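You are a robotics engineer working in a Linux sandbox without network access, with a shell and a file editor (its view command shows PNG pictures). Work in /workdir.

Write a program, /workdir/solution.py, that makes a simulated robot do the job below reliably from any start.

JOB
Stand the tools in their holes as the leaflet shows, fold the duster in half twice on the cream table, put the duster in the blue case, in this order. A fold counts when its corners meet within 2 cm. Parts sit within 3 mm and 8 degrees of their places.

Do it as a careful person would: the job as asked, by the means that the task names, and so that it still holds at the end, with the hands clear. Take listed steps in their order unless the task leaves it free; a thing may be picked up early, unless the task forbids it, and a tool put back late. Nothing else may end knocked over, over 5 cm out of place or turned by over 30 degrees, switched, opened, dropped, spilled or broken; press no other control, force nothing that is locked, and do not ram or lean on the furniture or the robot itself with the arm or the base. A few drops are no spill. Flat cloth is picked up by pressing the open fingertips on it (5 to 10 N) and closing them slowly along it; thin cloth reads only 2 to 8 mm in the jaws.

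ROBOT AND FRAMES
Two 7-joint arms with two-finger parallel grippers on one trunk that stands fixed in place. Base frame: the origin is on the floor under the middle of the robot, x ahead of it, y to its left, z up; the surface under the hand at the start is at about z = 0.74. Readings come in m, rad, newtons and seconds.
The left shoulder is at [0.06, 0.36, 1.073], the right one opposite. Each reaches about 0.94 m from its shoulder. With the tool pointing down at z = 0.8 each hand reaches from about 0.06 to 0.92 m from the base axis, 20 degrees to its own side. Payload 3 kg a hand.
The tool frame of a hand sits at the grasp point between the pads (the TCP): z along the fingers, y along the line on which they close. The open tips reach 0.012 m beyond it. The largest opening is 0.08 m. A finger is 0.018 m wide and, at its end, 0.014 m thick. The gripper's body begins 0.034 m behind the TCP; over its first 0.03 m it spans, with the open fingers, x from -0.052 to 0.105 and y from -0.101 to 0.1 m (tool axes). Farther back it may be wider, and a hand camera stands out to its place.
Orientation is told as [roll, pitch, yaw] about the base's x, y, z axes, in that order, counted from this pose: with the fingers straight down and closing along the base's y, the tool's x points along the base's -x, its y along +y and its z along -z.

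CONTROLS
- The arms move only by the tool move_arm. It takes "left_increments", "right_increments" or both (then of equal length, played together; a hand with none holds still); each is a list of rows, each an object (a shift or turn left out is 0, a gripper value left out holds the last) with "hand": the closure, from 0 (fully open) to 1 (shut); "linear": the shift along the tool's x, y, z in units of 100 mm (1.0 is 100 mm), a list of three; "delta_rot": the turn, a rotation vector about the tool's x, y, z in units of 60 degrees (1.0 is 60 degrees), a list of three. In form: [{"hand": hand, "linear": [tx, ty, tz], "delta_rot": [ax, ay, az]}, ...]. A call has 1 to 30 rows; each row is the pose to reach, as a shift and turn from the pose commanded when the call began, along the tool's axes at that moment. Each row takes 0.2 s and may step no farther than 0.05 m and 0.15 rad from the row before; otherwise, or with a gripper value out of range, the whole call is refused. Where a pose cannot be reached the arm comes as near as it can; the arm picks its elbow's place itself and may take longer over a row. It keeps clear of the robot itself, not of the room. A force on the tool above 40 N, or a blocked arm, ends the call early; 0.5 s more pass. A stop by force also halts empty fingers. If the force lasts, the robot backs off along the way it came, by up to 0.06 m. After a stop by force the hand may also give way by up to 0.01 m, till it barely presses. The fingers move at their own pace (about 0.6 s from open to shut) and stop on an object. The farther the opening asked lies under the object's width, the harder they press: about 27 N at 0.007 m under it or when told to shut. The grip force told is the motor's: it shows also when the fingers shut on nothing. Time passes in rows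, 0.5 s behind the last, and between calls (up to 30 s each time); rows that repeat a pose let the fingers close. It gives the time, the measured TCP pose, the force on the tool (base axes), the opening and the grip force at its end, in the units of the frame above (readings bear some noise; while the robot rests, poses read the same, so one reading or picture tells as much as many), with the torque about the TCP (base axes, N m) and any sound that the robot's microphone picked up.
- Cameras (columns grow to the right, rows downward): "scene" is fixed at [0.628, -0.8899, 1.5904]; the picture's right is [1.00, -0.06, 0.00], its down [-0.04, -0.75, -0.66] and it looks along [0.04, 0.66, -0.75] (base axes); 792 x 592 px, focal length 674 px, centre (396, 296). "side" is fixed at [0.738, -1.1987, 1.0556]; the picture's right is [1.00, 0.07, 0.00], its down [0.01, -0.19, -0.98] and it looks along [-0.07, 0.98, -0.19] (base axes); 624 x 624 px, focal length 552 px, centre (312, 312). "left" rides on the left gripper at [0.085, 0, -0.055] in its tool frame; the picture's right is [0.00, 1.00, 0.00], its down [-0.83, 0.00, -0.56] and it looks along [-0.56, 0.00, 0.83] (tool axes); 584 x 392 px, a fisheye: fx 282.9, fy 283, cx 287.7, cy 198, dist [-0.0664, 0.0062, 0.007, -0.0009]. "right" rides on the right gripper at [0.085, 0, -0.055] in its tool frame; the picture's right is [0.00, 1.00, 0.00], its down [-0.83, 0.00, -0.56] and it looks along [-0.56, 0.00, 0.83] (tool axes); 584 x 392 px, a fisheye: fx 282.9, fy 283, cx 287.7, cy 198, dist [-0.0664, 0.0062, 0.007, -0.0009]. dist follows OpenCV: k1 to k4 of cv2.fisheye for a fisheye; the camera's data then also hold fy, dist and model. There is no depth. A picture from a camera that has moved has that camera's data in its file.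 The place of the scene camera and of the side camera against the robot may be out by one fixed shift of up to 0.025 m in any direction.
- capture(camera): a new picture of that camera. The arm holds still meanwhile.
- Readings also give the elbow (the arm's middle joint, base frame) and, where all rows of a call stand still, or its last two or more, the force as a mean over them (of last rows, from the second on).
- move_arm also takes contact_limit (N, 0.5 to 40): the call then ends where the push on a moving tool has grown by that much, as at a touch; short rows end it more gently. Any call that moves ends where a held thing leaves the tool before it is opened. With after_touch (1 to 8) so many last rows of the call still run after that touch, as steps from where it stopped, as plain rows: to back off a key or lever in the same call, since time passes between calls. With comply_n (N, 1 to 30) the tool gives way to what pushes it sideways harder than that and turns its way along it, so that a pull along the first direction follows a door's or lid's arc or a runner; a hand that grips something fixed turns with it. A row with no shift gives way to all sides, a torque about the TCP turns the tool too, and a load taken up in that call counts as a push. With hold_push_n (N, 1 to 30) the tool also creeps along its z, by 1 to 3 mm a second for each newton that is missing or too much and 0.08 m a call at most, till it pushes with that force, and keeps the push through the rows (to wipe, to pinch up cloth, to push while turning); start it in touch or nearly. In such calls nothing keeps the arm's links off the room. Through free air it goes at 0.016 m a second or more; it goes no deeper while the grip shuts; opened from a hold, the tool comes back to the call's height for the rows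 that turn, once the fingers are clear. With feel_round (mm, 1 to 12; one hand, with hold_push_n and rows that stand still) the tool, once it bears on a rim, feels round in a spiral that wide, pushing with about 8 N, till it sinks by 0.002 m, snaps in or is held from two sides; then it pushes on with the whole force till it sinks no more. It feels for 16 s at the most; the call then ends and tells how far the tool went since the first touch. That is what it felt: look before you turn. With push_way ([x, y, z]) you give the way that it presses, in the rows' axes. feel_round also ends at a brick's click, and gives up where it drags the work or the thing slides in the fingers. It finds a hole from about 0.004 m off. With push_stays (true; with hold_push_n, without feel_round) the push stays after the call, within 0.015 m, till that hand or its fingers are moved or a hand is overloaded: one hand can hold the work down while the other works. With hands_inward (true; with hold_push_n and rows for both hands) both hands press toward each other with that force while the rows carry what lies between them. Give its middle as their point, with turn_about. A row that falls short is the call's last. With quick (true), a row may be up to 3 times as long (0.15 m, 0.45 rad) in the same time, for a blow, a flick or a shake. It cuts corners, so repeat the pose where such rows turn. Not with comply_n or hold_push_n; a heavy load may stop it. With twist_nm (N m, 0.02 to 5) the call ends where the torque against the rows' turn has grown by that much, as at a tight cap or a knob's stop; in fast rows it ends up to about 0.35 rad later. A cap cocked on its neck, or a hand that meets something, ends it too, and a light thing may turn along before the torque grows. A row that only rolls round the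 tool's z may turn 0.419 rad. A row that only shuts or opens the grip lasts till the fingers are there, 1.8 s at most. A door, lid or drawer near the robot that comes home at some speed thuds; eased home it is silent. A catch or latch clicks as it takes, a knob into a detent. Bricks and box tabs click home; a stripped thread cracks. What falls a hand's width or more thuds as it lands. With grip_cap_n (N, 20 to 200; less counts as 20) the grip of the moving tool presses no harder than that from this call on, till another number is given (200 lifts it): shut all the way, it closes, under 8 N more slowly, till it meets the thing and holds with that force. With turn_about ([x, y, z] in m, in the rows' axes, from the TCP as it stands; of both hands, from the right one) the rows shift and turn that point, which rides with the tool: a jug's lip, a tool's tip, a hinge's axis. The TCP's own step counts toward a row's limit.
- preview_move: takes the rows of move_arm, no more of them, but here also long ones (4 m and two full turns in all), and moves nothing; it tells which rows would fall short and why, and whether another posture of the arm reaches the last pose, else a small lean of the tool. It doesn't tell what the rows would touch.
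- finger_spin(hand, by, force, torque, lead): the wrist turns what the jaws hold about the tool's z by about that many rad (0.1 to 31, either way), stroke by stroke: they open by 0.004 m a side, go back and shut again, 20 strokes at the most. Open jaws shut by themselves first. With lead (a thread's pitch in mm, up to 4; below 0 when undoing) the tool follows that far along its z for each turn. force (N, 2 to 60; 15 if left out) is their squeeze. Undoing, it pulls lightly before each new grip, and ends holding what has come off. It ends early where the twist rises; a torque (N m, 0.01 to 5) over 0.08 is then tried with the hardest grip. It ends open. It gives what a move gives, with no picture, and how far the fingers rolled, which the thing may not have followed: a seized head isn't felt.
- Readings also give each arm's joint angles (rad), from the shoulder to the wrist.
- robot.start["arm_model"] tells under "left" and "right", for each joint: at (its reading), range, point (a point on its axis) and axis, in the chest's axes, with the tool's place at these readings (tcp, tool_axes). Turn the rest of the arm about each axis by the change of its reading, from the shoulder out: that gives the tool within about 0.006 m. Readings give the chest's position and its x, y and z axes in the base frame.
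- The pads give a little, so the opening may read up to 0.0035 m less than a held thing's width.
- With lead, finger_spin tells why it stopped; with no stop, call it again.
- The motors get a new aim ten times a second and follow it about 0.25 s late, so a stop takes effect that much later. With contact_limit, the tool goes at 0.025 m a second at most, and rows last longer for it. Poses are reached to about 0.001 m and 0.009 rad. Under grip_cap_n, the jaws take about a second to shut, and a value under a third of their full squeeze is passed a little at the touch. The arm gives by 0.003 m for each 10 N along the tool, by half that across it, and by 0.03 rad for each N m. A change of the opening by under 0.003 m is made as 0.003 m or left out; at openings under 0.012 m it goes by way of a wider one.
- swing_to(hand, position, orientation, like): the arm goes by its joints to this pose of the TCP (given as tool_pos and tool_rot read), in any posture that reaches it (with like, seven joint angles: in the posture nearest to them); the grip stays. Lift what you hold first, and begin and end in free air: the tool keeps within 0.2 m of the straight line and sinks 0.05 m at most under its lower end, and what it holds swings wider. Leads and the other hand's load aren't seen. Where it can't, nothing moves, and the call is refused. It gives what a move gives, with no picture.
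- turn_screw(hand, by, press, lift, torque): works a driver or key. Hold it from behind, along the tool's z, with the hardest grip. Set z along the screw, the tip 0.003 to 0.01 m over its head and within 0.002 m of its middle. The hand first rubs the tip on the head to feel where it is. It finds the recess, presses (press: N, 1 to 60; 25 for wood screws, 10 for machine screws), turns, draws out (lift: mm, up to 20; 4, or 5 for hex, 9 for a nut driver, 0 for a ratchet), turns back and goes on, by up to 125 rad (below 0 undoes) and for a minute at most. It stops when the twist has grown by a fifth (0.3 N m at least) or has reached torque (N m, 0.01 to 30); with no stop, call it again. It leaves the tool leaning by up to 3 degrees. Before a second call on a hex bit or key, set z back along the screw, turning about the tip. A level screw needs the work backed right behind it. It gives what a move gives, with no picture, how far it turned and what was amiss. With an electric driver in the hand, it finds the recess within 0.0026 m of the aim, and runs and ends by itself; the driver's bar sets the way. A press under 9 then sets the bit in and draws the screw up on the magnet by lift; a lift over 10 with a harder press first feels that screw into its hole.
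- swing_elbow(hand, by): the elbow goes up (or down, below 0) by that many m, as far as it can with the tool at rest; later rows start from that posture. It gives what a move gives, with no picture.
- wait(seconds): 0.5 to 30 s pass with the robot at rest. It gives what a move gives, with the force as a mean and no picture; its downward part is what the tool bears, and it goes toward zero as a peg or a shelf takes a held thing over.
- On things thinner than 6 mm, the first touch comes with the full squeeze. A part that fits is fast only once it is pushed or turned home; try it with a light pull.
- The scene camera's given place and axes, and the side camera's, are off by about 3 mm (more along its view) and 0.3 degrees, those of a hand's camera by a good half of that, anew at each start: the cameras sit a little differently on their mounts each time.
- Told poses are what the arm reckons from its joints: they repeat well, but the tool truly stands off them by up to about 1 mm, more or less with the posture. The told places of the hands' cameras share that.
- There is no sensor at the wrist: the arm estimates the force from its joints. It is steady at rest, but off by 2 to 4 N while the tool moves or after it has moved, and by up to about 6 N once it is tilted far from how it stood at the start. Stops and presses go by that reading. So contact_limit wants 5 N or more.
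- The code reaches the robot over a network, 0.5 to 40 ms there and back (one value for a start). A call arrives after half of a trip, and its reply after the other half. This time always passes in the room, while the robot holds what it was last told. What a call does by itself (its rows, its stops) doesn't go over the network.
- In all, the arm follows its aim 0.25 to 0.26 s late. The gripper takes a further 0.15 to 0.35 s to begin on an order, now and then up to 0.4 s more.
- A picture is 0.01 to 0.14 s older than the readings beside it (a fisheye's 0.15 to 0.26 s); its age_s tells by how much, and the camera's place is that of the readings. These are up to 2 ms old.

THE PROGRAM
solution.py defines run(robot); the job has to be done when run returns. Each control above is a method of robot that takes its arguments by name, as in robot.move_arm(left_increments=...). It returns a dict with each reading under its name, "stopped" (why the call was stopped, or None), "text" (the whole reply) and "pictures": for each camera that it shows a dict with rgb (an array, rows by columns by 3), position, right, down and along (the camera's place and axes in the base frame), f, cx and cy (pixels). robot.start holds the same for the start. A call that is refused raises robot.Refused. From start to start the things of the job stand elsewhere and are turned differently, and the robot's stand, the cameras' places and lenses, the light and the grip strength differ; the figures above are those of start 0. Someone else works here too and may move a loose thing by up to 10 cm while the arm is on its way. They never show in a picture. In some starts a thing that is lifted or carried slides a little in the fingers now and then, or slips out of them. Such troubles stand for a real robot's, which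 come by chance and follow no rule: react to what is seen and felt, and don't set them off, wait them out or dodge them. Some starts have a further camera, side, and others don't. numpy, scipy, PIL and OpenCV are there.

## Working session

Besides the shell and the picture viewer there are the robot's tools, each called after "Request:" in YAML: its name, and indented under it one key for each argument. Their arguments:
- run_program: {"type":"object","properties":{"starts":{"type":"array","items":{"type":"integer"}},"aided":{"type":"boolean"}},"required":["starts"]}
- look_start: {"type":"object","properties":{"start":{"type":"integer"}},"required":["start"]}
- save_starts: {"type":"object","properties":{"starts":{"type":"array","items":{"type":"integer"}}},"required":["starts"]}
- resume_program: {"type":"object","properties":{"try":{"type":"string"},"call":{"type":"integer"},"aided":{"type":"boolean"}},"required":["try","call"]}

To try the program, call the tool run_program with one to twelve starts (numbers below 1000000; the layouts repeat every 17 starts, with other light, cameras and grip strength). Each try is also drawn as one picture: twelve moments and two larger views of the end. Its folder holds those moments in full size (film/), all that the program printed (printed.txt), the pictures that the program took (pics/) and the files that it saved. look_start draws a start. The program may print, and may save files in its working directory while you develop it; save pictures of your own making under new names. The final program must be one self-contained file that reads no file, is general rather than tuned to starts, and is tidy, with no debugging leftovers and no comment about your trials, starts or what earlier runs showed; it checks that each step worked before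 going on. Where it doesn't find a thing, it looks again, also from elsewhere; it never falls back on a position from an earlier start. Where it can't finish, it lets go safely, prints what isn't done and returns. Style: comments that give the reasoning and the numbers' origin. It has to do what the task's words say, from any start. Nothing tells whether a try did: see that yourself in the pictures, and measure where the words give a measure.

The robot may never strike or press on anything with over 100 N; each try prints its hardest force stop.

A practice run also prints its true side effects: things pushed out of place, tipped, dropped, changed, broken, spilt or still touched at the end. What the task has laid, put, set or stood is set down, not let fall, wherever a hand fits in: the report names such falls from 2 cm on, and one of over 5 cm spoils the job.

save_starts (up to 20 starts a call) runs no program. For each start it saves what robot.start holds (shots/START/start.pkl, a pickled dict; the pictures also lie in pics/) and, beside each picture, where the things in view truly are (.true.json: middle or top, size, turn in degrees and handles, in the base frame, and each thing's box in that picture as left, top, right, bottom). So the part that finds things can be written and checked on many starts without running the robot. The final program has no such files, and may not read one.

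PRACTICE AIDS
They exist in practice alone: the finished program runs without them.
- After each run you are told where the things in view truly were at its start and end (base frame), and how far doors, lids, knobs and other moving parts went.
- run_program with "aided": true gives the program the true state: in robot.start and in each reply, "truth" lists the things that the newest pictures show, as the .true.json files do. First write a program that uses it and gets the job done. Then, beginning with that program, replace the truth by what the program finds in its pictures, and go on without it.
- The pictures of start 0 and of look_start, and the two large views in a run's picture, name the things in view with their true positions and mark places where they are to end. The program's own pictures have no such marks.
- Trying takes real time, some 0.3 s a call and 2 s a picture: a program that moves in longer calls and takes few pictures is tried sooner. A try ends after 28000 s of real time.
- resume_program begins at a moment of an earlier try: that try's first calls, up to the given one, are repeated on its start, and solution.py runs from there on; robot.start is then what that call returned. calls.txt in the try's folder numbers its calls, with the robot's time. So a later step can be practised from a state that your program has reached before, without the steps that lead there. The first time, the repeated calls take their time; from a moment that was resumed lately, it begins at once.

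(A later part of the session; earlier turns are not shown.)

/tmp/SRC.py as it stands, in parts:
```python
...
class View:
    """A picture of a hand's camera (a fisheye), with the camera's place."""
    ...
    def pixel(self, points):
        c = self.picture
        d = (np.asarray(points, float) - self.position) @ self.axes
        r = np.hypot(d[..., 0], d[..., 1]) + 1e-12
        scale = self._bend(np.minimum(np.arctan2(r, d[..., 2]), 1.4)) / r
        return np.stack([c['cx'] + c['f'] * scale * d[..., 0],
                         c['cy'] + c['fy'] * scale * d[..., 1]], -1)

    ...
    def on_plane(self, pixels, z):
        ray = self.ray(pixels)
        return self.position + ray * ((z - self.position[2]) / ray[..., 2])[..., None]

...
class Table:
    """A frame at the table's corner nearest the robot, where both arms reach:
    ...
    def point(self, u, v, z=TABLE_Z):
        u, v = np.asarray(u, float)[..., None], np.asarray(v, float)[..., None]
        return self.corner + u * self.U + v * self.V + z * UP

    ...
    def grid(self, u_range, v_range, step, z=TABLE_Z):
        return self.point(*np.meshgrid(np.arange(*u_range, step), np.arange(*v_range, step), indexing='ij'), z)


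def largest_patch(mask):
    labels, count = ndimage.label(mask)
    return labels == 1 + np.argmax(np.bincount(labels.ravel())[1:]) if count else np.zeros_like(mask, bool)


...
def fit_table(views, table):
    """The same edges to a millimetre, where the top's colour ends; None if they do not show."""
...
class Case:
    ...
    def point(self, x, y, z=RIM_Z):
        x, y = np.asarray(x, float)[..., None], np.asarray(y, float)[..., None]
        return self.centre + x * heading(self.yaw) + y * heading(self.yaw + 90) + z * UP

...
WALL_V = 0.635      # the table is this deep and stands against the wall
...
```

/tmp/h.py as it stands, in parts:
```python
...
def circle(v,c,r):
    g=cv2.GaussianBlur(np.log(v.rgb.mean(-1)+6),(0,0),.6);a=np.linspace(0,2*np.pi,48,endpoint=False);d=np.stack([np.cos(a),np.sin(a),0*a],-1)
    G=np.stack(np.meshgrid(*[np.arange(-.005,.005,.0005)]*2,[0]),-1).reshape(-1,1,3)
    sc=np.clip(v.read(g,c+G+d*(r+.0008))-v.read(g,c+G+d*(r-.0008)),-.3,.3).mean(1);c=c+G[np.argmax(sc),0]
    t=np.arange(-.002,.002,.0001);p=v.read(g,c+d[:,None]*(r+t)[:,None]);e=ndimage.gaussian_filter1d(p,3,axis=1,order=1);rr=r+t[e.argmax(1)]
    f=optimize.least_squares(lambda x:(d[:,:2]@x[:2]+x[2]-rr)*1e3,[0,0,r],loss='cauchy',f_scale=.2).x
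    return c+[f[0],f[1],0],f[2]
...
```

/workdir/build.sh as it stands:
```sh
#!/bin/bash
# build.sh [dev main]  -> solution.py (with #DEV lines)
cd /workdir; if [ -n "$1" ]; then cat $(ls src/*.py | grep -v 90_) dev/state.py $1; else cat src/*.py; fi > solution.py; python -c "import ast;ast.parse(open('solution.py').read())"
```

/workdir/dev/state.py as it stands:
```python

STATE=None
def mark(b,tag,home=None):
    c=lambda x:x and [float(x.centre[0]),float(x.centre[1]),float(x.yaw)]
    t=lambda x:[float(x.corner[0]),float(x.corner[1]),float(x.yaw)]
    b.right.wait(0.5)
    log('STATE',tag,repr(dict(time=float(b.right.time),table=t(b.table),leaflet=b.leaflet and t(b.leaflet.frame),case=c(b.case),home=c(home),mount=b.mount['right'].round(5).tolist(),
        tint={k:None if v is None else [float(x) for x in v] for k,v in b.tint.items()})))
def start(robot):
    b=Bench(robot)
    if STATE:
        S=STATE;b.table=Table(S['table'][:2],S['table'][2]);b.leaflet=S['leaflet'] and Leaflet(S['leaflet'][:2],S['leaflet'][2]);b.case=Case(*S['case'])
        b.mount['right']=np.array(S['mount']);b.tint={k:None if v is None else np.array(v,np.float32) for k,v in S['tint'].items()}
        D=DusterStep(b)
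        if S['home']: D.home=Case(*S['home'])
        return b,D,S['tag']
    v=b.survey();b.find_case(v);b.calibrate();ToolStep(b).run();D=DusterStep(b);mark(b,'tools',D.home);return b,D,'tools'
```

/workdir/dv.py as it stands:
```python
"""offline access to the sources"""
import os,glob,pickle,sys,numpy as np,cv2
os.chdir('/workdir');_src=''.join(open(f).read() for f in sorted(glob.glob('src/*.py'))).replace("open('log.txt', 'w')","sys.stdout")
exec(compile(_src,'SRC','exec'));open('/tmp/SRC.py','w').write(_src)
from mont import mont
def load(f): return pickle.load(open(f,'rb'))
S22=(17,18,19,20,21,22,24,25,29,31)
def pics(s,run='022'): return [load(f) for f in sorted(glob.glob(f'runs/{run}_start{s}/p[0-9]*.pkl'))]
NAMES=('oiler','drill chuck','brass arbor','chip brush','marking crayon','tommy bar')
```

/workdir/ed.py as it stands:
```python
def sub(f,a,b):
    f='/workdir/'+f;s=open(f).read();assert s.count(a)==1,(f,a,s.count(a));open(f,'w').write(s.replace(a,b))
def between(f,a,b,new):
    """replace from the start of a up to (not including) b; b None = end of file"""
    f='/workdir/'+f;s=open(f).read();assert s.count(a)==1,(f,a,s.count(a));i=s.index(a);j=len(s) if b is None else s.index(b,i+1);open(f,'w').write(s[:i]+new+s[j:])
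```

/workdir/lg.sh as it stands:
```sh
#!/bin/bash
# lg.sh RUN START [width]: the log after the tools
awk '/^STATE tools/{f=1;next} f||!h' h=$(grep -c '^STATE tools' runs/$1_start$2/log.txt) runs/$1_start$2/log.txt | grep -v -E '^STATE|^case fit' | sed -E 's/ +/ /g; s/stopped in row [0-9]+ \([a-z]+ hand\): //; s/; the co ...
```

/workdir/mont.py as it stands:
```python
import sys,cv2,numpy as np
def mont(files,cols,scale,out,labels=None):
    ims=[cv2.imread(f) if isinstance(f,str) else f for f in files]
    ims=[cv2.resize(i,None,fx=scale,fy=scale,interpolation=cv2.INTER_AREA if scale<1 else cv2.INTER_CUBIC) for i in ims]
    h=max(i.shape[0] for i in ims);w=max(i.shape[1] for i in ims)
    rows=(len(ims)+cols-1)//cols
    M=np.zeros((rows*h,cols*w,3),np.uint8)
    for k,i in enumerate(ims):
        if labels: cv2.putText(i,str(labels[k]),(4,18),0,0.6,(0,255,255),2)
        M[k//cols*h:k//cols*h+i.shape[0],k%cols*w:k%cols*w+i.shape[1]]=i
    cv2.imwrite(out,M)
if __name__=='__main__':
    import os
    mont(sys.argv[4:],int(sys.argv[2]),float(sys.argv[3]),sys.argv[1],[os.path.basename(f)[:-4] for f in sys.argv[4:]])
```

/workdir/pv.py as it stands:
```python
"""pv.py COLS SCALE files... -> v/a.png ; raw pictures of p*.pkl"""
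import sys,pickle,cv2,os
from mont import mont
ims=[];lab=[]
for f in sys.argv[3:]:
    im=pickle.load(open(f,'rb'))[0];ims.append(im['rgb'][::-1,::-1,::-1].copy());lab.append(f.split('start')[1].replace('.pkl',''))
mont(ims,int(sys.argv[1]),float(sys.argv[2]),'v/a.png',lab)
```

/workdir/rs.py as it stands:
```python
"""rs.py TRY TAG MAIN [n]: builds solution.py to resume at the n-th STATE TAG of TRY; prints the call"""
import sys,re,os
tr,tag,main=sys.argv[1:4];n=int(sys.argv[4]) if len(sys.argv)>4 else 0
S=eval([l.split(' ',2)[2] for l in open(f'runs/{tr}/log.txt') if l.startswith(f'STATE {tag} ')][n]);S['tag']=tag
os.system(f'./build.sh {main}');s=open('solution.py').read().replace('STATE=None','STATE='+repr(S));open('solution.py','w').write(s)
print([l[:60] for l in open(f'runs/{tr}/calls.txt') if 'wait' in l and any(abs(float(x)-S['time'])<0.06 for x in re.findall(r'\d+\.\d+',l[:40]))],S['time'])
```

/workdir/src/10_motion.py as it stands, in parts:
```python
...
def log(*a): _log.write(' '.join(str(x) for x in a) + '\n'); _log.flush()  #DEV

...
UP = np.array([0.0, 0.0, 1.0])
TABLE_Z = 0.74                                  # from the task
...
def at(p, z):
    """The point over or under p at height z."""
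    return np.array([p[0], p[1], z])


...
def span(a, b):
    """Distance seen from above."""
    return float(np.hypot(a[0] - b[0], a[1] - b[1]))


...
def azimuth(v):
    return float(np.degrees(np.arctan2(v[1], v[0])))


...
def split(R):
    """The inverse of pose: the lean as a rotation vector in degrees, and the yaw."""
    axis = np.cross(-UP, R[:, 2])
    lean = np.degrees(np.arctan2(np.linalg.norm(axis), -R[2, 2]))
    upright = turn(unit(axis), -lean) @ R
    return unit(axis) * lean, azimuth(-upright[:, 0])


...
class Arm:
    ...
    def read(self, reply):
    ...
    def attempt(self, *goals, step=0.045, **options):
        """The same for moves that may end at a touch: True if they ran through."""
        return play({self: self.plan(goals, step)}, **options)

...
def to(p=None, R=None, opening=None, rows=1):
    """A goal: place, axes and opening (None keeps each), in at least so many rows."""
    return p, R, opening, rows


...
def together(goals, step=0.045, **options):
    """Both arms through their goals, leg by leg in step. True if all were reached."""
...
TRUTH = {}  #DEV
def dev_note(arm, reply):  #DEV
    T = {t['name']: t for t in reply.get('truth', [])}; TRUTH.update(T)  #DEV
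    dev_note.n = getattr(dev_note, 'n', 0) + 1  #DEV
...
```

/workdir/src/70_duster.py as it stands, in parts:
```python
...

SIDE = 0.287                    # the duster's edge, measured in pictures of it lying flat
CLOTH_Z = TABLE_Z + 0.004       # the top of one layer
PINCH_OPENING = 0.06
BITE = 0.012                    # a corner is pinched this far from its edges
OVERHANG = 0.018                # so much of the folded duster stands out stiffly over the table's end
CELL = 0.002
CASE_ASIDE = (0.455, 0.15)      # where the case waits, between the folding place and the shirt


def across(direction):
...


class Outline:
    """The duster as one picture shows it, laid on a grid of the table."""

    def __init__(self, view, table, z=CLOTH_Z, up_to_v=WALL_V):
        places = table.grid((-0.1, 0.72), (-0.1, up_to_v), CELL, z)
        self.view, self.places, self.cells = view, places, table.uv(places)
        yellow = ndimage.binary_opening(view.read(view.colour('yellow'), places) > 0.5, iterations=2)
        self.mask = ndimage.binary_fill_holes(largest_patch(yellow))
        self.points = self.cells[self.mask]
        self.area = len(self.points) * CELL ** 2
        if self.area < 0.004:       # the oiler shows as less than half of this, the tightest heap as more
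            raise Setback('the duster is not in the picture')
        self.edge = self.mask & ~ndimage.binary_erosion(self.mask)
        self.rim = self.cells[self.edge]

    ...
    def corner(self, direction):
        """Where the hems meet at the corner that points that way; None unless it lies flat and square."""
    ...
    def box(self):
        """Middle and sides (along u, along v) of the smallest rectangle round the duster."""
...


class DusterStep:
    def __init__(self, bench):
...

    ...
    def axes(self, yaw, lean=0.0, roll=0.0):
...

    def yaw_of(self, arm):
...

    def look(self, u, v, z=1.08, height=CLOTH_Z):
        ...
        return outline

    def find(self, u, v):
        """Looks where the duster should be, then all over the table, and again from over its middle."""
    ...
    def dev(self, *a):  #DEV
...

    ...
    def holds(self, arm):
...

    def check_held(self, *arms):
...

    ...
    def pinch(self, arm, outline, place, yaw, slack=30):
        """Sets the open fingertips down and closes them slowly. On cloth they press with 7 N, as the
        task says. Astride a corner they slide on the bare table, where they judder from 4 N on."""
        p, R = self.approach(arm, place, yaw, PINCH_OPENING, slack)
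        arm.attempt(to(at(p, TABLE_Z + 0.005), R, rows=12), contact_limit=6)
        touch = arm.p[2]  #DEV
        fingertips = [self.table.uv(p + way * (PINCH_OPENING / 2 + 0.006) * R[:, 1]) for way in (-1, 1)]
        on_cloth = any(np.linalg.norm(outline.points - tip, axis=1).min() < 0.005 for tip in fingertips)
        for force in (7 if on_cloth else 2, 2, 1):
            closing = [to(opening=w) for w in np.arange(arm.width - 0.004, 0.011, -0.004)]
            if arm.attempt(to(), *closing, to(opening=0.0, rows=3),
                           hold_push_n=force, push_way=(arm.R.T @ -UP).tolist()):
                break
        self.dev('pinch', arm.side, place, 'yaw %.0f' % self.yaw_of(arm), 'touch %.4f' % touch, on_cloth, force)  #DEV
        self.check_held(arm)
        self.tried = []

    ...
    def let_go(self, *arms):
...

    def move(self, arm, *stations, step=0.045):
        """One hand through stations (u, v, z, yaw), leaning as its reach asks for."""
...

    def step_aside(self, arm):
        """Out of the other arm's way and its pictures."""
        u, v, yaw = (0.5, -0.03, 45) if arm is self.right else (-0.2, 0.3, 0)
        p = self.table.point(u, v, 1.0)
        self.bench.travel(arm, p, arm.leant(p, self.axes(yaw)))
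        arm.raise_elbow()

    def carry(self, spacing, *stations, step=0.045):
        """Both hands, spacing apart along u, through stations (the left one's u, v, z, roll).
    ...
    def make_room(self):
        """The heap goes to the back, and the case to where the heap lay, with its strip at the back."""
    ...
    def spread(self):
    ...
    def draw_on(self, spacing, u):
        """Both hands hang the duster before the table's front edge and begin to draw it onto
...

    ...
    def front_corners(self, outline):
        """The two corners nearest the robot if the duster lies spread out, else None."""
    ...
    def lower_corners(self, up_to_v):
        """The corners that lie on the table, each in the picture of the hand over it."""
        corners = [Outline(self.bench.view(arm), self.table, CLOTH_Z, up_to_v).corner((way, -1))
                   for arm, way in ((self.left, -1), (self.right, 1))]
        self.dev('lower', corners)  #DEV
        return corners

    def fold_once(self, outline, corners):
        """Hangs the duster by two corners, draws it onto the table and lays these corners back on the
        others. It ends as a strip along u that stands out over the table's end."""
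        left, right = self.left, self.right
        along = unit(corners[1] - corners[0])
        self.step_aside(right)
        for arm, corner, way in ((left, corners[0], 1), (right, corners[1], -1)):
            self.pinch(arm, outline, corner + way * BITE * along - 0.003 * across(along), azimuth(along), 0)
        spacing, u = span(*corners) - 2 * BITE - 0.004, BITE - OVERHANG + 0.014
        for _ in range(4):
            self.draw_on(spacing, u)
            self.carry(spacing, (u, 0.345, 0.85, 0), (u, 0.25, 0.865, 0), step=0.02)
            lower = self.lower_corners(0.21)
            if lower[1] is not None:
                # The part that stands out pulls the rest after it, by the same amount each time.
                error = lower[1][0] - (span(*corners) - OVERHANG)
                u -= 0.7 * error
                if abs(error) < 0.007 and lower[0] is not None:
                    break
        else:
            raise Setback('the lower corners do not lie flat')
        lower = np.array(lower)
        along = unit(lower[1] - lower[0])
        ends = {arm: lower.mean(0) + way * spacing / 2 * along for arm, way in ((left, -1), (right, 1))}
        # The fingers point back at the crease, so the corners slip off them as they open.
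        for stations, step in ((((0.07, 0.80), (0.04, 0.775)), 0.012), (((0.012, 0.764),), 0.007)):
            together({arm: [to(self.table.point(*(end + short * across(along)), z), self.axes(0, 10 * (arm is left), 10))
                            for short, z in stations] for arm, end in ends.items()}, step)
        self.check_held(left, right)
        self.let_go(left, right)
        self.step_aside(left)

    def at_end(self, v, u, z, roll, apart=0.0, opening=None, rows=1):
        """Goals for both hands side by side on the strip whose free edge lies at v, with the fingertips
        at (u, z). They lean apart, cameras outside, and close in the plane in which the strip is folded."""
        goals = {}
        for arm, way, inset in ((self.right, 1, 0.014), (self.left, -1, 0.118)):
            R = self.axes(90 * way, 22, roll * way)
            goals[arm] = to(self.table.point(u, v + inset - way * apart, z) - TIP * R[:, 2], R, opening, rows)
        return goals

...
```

```bash
cd /workdir; python pv.py 3 0.95 runs/034_start45/p00{4,5,6}.pkl; cat ik.py
```

```text
import numpy as np,pickle
from scipy.spatial.transform import Rotation as Rot
AM=pickle.load(open('/workdir/shots/0/start.pkl','rb'))['arm_model']
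CH=np.array([0,0,1.0729])
def fk(side,q):
    m=AM[side];R=np.eye(3);t=np.zeros(3);pts=[];ax=[]
    for i in range(7):
        p=np.array(m['point'][i]);a=np.array(m['axis'][i]);pts.append(R@p+t+CH);ax.append(R@a)
        Q=Rot.from_rotvec(a*(q[i]-m['at'][i])).as_matrix();t=t+R@(p-Q@p);R=R@Q
    return R@np.array(m['tcp'])+t+CH,R@np.array(m['tool_axes']).T,np.array(pts),np.array(ax)
def ik(side,p,R,q,it=30):
    q=np.array(q,float);rg=np.array(AM[side]['range']);mid=rg.mean(1);hw=(rg[:,1]-rg[:,0])/2
    for _ in range(it):
        p0,R0,pts,ax=fk(side,q);e=np.r_[p-p0,0.3*Rot.from_matrix(R@R0.T).as_rotvec()]
        J=np.vstack([np.cross(ax,p0-pts).T,0.3*ax.T]);Jp=J.T@np.linalg.inv(J@J.T+1e-4*np.eye(6))
        g=-0.05*((q-mid)/hw)**7
        q=np.clip(q+np.clip(Jp@e+(np.eye(7)-Jp@J)@g,-.2,.2),rg[:,0],rg[:,1])
    p0,R0,pts,ax=fk(side,q)
    return q,np.linalg.norm(p-p0),np.degrees(np.linalg.norm(Rot.from_matrix(R@R0.T).as_rotvec())),pts
def follow(side,wps,q=None):
    q=np.array(AM[side]['at'] if q is None else q)
    for p1,R1 in wps:
        p,R,_,_=fk(side,q);rv=Rot.from_matrix(R.T@R1).as_rotvec();p1=np.array(p1)
        for s in np.linspace(0,1,16)[1:]: q,e,a,pts=ik(side,p+(p1-p)*s,R@Rot.from_rotvec(rv*s).as_matrix(),q,6 if s<1 else 30)
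        print(side,np.round(p1,2),'err %.3f %.1f'%(e,a),np.round(q,2),'elbow',np.round(pts[3],2),'wrist',np.round(pts[5],2))
    return q
def aim(az,down,spin=0):
    return Rot.from_euler('ZYZ',[az,down-90,spin],degrees=True).as_matrix()@np.diag([-1.,1,-1])
```

View /workdir/v/a.png

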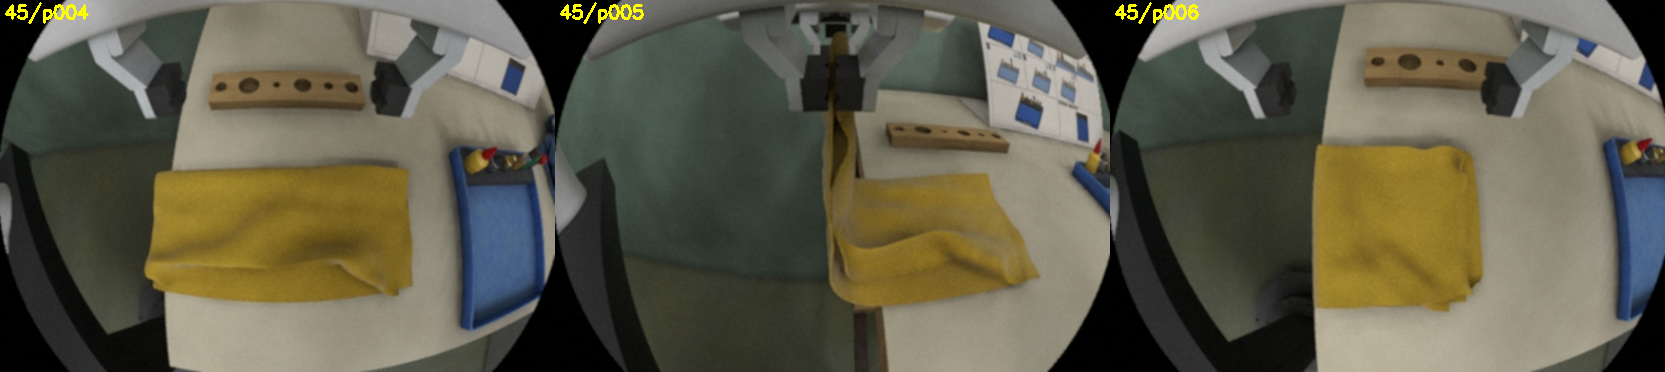

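```bash
cd /workdir
python - <<'E'
from ed import *
f='src/70_duster.py'
sub(f,"SIDE = 0.287 ","SIDE = 0.29  ")
sub(f,"spacing, u = span(*corners) - 2 * BITE - 0.004, BITE - OVERHANG + 0.014","spacing, u = span(left.p, right.p) + 0.003, BITE - OVERHANG + 0.012")
sub(f,"""        u, v, yaw = (0.5, -0.03, 45) if arm is self.right else (-0.2, 0.3, 0)
        p = self.table.point(u, v, 1.0)""","""        u, v, z, yaw = (0.5, -0.03, 1.0, 45) if arm is self.right else (-0.22, 0.42, 1.15, -45)
        p = self.table.point(u, v, z)""")
sub(f,"def __init__(self, view, table, z=CLOTH_Z, up_to_v=WALL_V)","def __init__(self, view, table, z=CLOTH_Z, up_to_v=WALL_V)")
sub(f,"CLOTH_Z = TABLE_Z + 0.004 ","CLOTH_Z = TABLE_Z + 0.002 ")
E
python rs.py 028_start45 spread dev/m6.py
```

```text
['238 470.1 s wait\n'] 470.1
```

Request:
resume_program:
  try: "028_start45"
  call: 238
  aided: true

```text
start 45: the program ran to its end; ended at 645 s after 76 calls; force stops 1, the hardest at 40 N; side effects: none; picture: runs/035_start45/film.png
truly, at the start (base frame, m): blue case middle [0.486, -0.056, 0.753], turned -49.0 degrees; oiler middle [0.595, 0.219, 0.778], turned -130.0 degrees; drill chuck middle [0.619, 0.073, 0.772], turned -45.0 degrees; brass arbor middle [0.686, 0.084, 0.767], turned 135.0 degrees; chip brush middle [0.547, 0.144, 0.787], turned -45.0 degrees; marking crayon middle [0.641, 0.05, 0.781], turned -45.0 degrees; tommy bar middle [0.596, 0.095, 0.778], turned -45.0 degrees; duster middle [0.717, -0.157, 0.763], its own corners [[0.711, -0.062, 0.755], [0.773, -0.138, 0.741], [0.732, -0.224, 0.741], [0.668, -0.1, 0.756]], 21% lying open; cream table top [0.958, -0.293, 0.74], turned -45.0 degrees; blue case inside top [0.468, -0.071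, 0.744], turned -49.0 degrees; tool block middle [0.605, 0.086, 0.749], turned -45.0 degrees
truly, at the end (base frame, m): blue case middle [0.483, -0.068, 0.753], turned -50.0 degrees; oiler middle [0.508, 0.05, 0.784], turned -151.0 degrees; drill chuck middle [0.531, 0.021, 0.772], turned 71.0 degrees; brass arbor middle [0.552, -0.004, 0.773], turned -73.0 degrees; chip brush middle [0.571, -0.028, 0.787], turned -25.0 degrees; marking crayon middle [0.588, -0.048, 0.781], turned 13.0 degrees; tommy bar middle [0.605, -0.069, 0.778], turned 74.0 degrees; duster middle [0.459, -0.08, 0.749], its own corners [[0.478, 0.012, 0.751], [0.45, 0.023, 0.746], [0.462, 0.018, 0.751], [0.45, 0.003, 0.757]], 27% lying open; cream table top [0.958, -0.293, 0.74], turned -45.0 degrees; blue case inside top [0.465, -0.082, 0.744], turned -50.0 degrees; tool block middle [0.605, 0.086, 0.749], turned -45.0 degrees
```

```bash
cd /workdir; ./lg.sh 035 45 220; python pv.py 3 0.95 runs/035_start45/p00{4,5,6,7}.pkl
```

```text
[472 p1] look area 1.01 [[35, 377, 14], [320, 399, 11], [342, 107, 5], [48, 91, 1]] w 0.0798 0.0798 elb 1.35 1.34
front (array([0.047 , 0.0919]), array([0.3422, 0.1084])) 1.0081331747919144
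[491 p1] pinch left [0.0592 0.0896] yaw 3 touch 0.7539 True 7 [[35, 377, 14], [320, 399, 11], [342, 107, 5], [48, 91, 1]] w 0.0022 0.0798 elb 1.31 1.38
[504 p1] pinch right [0.3304 0.1047] yaw 3 touch 0.7797 True 7 [[35, 377, 14], [320, 399, 11], [342, 107, 5], [48, 91, 1]] w 0.0022 0.0017 elb 1.31 1.29
[511 p1] hung [ 0.0052 -0.0407] [ 0.2818 -0.04 ] [[35, 377, 14], [320, 399, 11], [342, 107, 5], [48, 91, 1]] w 0.0022 0.0017 elb 1.38 1.39
[520 p3] lower [array([-0.0273, 0.1 ]), array([0.2693, 0.0866])] [[-20, 104, -4], [274, 90, 1], [282, 249, 124], [7, 250, 111]] w 0.0022 0.0017 elb 1.38 1.30
[526 p3] hung [ 0.0115 -0.0406] [ 0.2875 -0.0409] [[-20, 104, -4], [274, 90, 1], [282, 249, 124], [7, 250, 111]] w 0.0022 0.0017 elb 1.38 1.39
[535 p5] lower [array([-0.0181, 0.0994]), array([0.2777, 0.0879])] [[-13, 100, -1], [282, 92, 2], [289, 249, 123], [11, 249, 111]] w 0.0022 0.0017 elb 1.32 1.29
[554 p6] look area 0.51 [[-12, 96, -5], [282, 92, 1], [270, 90, 7], [-8, 105, -2]] w 0.0801 0.0798 elb 1.36 1.32
box (array([0.1339, 0.166 ]), array([0.3122, 0.1502]))
[566 p6] ends [[-12, 96, -5], [282, 92, 1], [270, 90, 7], [-8, 105, -2]] w 0.0028 0.0034 elb 1.12 1.27
[571 p7] far end 0.14000000000000024 [[-31, 102, 131], [142, 87, 1], [130, 85, 5], [-30, 113, 132]] w 0.0025 0.0031 elb 1.38 1.33
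[587 p8] look area 0.27 [[148, 97, 10], [141, 86, 1], [132, 85, 8], [153, 109, 10]] w 0.0795 0.0801 elb 1.36 1.27
box (array([0.0808, 0.1628]), array([0.158 , 0.1547]))
[599 p8] crease [[148, 97, 10], [141, 86, 1], [132, 85, 8], [153, 109, 10]] w 0.0795 0.0036 elb 1.36 1.19
[628 p9] look area 0.25 [[388, 194, 11], [362, 179, 6], [374, 186, 10], [377, 167, 17]] w 0.0795 0.0798 elb 1.36 1.23
box (array([0.4471, 0.1258]), array([0.1514, 0.1533]))
slide plan (-0.0935, -0.03, 0, 0, 21, 21)
wall 0.0039 [-2.5 3. -0.7]
slid 0.0039 [ 2.1 -2.3 0.1] [ 0.0026 -0.0005 0.0003]
case at [0.1609 0.1499] -5.461397163038555 expected [0.1571 0.1494] 643 s
[645 p11] look area 0.25 [[101, 201, 11], [73, 189, 6], [85, 194, 11], [87, 175, 17]] w 0.0795 0.0199 elb 1.36 1.28
```

View /workdir/v/a.png

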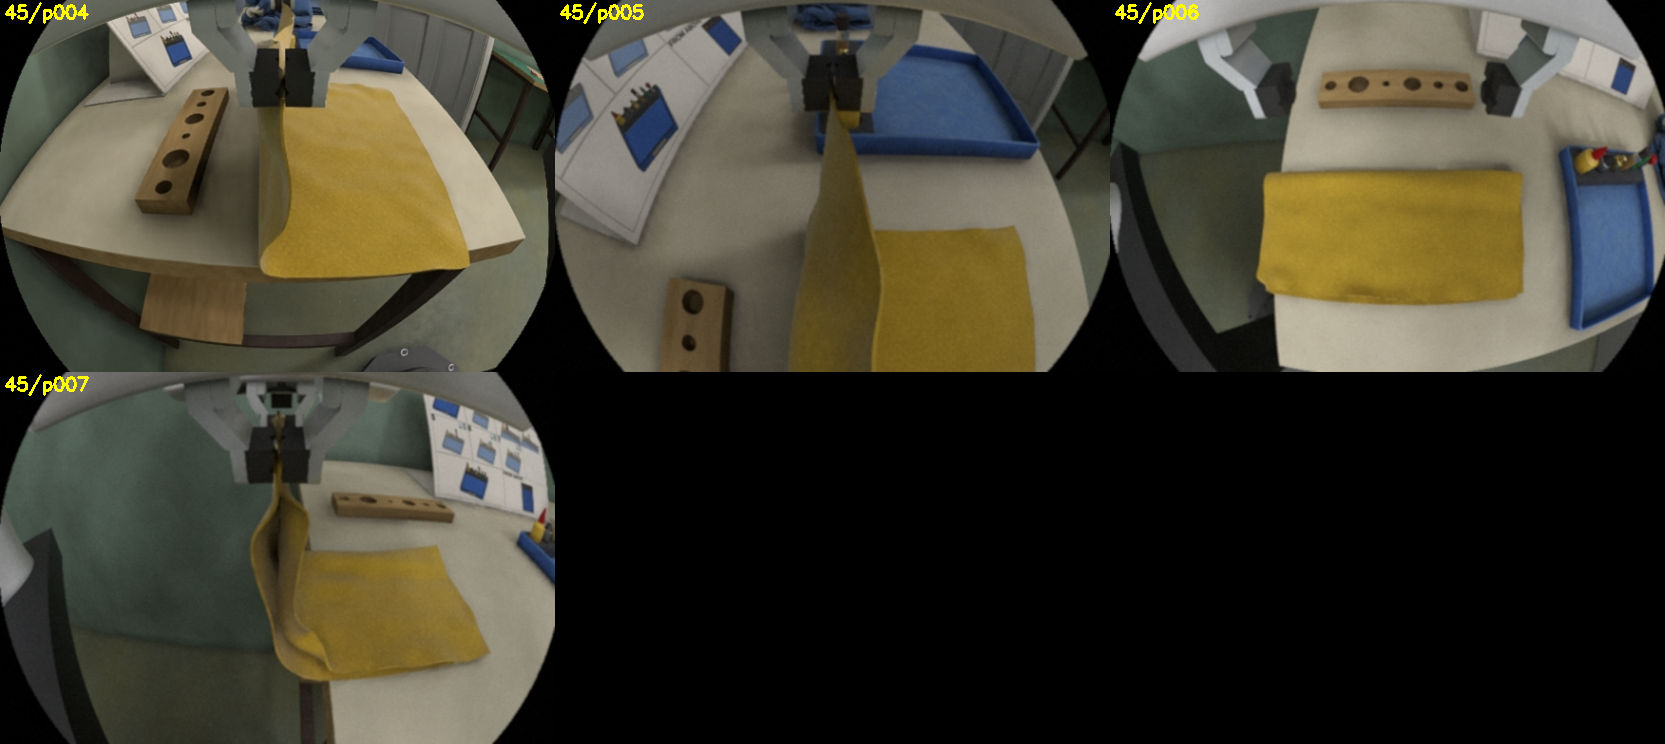

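```bash
cd /workdir
cat > cz.py <<'E'
"""cz.py RUN_start P... : orthographic crops round the duster with true corners -> v/a.png"""
from dv import *
run=sys.argv[1];src=sys.argv[2];L=[l for l in open(f'runs/{src}/log.txt') if l.startswith('STATE')][0];S=eval(L.split(' ',2)[2]);tb=Table(S['table'][:2],S['table'][2])
ims=[];lab=[]
for a in sys.argv[3:]:
    n,*o=a.split(':');pic,T,p,R=load(f'runs/{run}/p{int(n):03d}.pkl');C=np.array(T['duster']['own_corners']);right=not(o and 'L' in o[0])
    v=View(pic,0.08,np.array(S['mount']) if right else np.zeros(6));k=o and [int(c) for c in o[0] if c.isdigit()] or [0,1,2,3]
    uv=tb.uv(C);lo=uv[k].min(0)-0.05;hi=uv[k].max(0)+0.05;half=max((hi-lo).max()/2,float(o[1]) if len(o)>1 else 0);m=(lo+hi)/2
    if len(o)>1: m=tb.uv(T['duster']['centre'])
    res=half*2/400;z=C[k,2].mean();G=tb.grid((m[0]-half,m[0]+half),(m[1]-half,m[1]+half),res,z)
    im=np.clip(v.read(v.rgb,G),0,255).astype(np.uint8).transpose(1,0,2)[::-1,:,::-1].copy()
    for j in range(4):
        q=(tb.uv(v.on_plane(v.pixel(C[j]),z))-m+half)/res;cv2.circle(im,(int(q[0]),int(im.shape[0]-q[1])),2,[(0,0,255),(255,0,0),(0,160,0),(255,0,255)][j],-1)
    ims.append(im);lab.append(a)
mont(ims,4,1,'v/a.png',lab)
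E
python cz.py 035_start45 028_start45 4:L0 5:1 6:03 6:12 8:0123:0.1 9:0123:0.11 7:12
```

```text
(no output)
```

View /workdir/v/a.png

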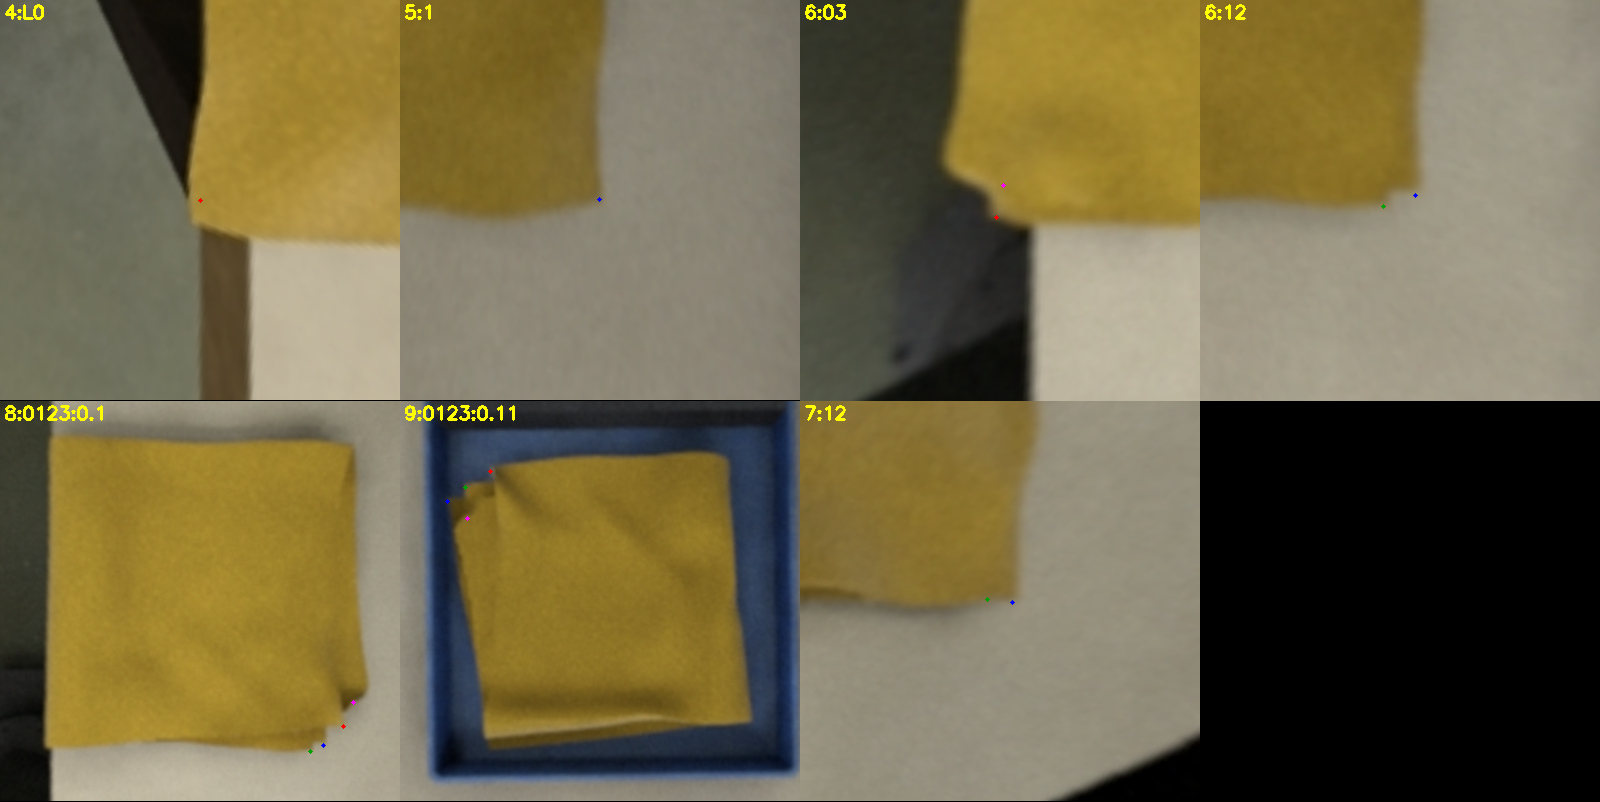

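```bash
cd /workdir; python - <<'E'
from ed import *
f='src/70_duster.py'
sub(f,"""        self.mask = ndimage.binary_fill_holes(largest_patch(yellow))
""","""        # Its sheen and the blur pale the outermost 5 mm.
        paler = (view.read(view.features[1], places) < -0.4) & (view.read(view.features[0], places) < 0.32)
        self.mask = ndimage.binary_fill_holes(ndimage.binary_dilation(largest_patch(yellow), iterations=3, mask=paler))
""")
between(f,"        corners = [Outline(self.bench.view(arm)","        self.dev('lower'","""        corners = []
        for arm, way in ((self.left, -1), (self.right, 1)):
            view = self.bench.view(arm)
            # The left camera is not calibrated, but it has the table's corner to measure from.
            table = (arm is self.left and fit_table([view], self.table)) or self.table
            arm is self.left and log('Lframe', self.table.uv(table.corner), table.yaw - self.table.yaw)  #DEV
            corners.append(Outline(view, table, CLOTH_Z, up_to_v).corner((way, -1)))
""")
sub(f,"""        arm.attempt(to(at(p, TABLE_Z + 0.005), R, rows=12), contact_limit=6)
""","""        for limit in (6, 9):    # the force reading may jump by 6 N as the arm sets off
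            arm.attempt(to(at(p, TABLE_Z + 0.005), R, rows=12), contact_limit=limit)
            if arm.p[2] < TABLE_Z + 0.03:
                break
""")
sub(f,"self.pinch(arm, outline, corner + way * BITE * along - 0.003 * across(along), azimuth(along), 0)","self.pinch(arm, outline, corner + way * V['bite'] * along - V['off'] * across(along), azimuth(along), 0)")
sub(f,"span(left.p, right.p) + 0.003, BITE - OVERHANG + 0.012","span(left.p, right.p) + V['taut'], V['bite'] - OVERHANG + 0.014")
between(f,"        # The fingers point back at the crease","    def at_end","""        self.dev('held', self.table.uv(left.p), self.table.uv(right.p))  #DEV
        for stations, step in ((((0.07, 0.80), (0.04, 0.778)), 0.012), (((V['short'], V['z']),), 0.007)):
            together({arm: [to(self.table.point(*(end + short * across(along)), z), self.axes(0, 10 * (arm is left), V['roll']))
                            for short, z in stations] for arm, end in ends.items()}, step)
        self.check_held(left, right)
        if V['press']:
            for arm in (left, right):
                arm.attempt(to(at(arm.p, TABLE_Z + 0.005), rows=6), contact_limit=6)
                arm.attempt(to(rows=2), *[to(opening=w) for w in np.arange(0.012, V['press'], 0.006)], to(), hold_push_n=5, push_way=(arm.R.T @ -UP).tolist())
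        self.let_go(left, right)
        self.step_aside(left)

    def recover(self):
        \"\"\"After a setback: what is still held is laid down on the table, and both hands are cleared.\"\"\"
        left, right = self.left, self.right
        holder = left if self.holds(left) else right if self.holds(right) else None
        for arm in (right, left):
            if arm is not holder:
                self.let_go(arm)
                self.step_aside(arm)
        if holder:
            yaw = 0 if holder is left else 90
            self.move(holder, (*self.table.uv(holder.p), 1.15, self.yaw_of(holder)), (0.12, 0.15, 1.15, yaw))
            self.move(holder, (0.15, 0.15, 0.79, yaw), step=0.03)
            self.let_go(holder)
            self.step_aside(holder)

""")
sub(f,"CELL = 0.002\n","CELL = 0.002\nV = dict(bite=0.012, off=0.003, taut=0.003, short=0.012, z=0.764, roll=10, press=0)  #DEV\n")
E
cat > dev/m7.py <<'E'

V0=dict(V)
VARS=[{},dict(bite=0.024),dict(z=0.774),dict(roll=-10),dict(press=0.04,short=0.002,roll=0),dict(off=0.011),dict(taut=0.012),dict(bite=0.024,press=0.04,short=0.002,roll=0),dict(z=0.757,roll=0)]
def corners(D):
    C=np.array(TRUTH['duster']['own_corners']);return np.c_[D.table.uv(C),C[:,2]-TABLE_Z]
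def flat(D):
    for k in range(4):
        try:
            o=D.find(.17,.19);c=D.front_corners(o)
            if c: return o,c
            log('SPREAD',k);D.spread()
        except Setback as e:
            log('SETBACK',e);D.recover()
def run(robot):
    b,D,tag=start(robot);k=int(abs(b.table.corner[0])*1e5)%len(VARS)
    if tag=='tools': D.make_room();mark(b,'room',D.home)
    while b.right.time<1500:
        oc=flat(D)
        if not oc: return
        mark(b,'spread',D.home)
        V.update(V0);V.update(VARS[k%len(VARS)])
        try:
            D.fold_once(*oc);o=D.look(0.13,0.18,1.0);C=corners(D);C=C[np.argsort(C[:,0])];P=[c[np.argsort(c[:,2])] for c in (C[:2],C[2:])]
            log('RESULT',VARS[k%len(VARS)],'p%d'%dev_note.n,np.round(C*1000).astype(int).tolist(),o.box()[1]);k+=1
            D.step_aside(D.right)
            D.pinch(D.left,o,np.array([0.035,C[:2,1].mean()-0.003]),0,0);D.pinch(D.right,o,np.array([C[2:,0].mean()-0.035,C[2:,1].mean()-0.003]),0,0)
            s=span(D.left.p,D.right.p);D.draw_on(s,0.05);D.carry(s,(0.05,0.335,0.79,15),step=0.02);D.let_go(D.left,D.right);D.step_aside(D.left)
        except Setback as e:
            log('SETBACK',e);D.recover()
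E
./build.sh dev/m7.py
```

```text
(no output)
```

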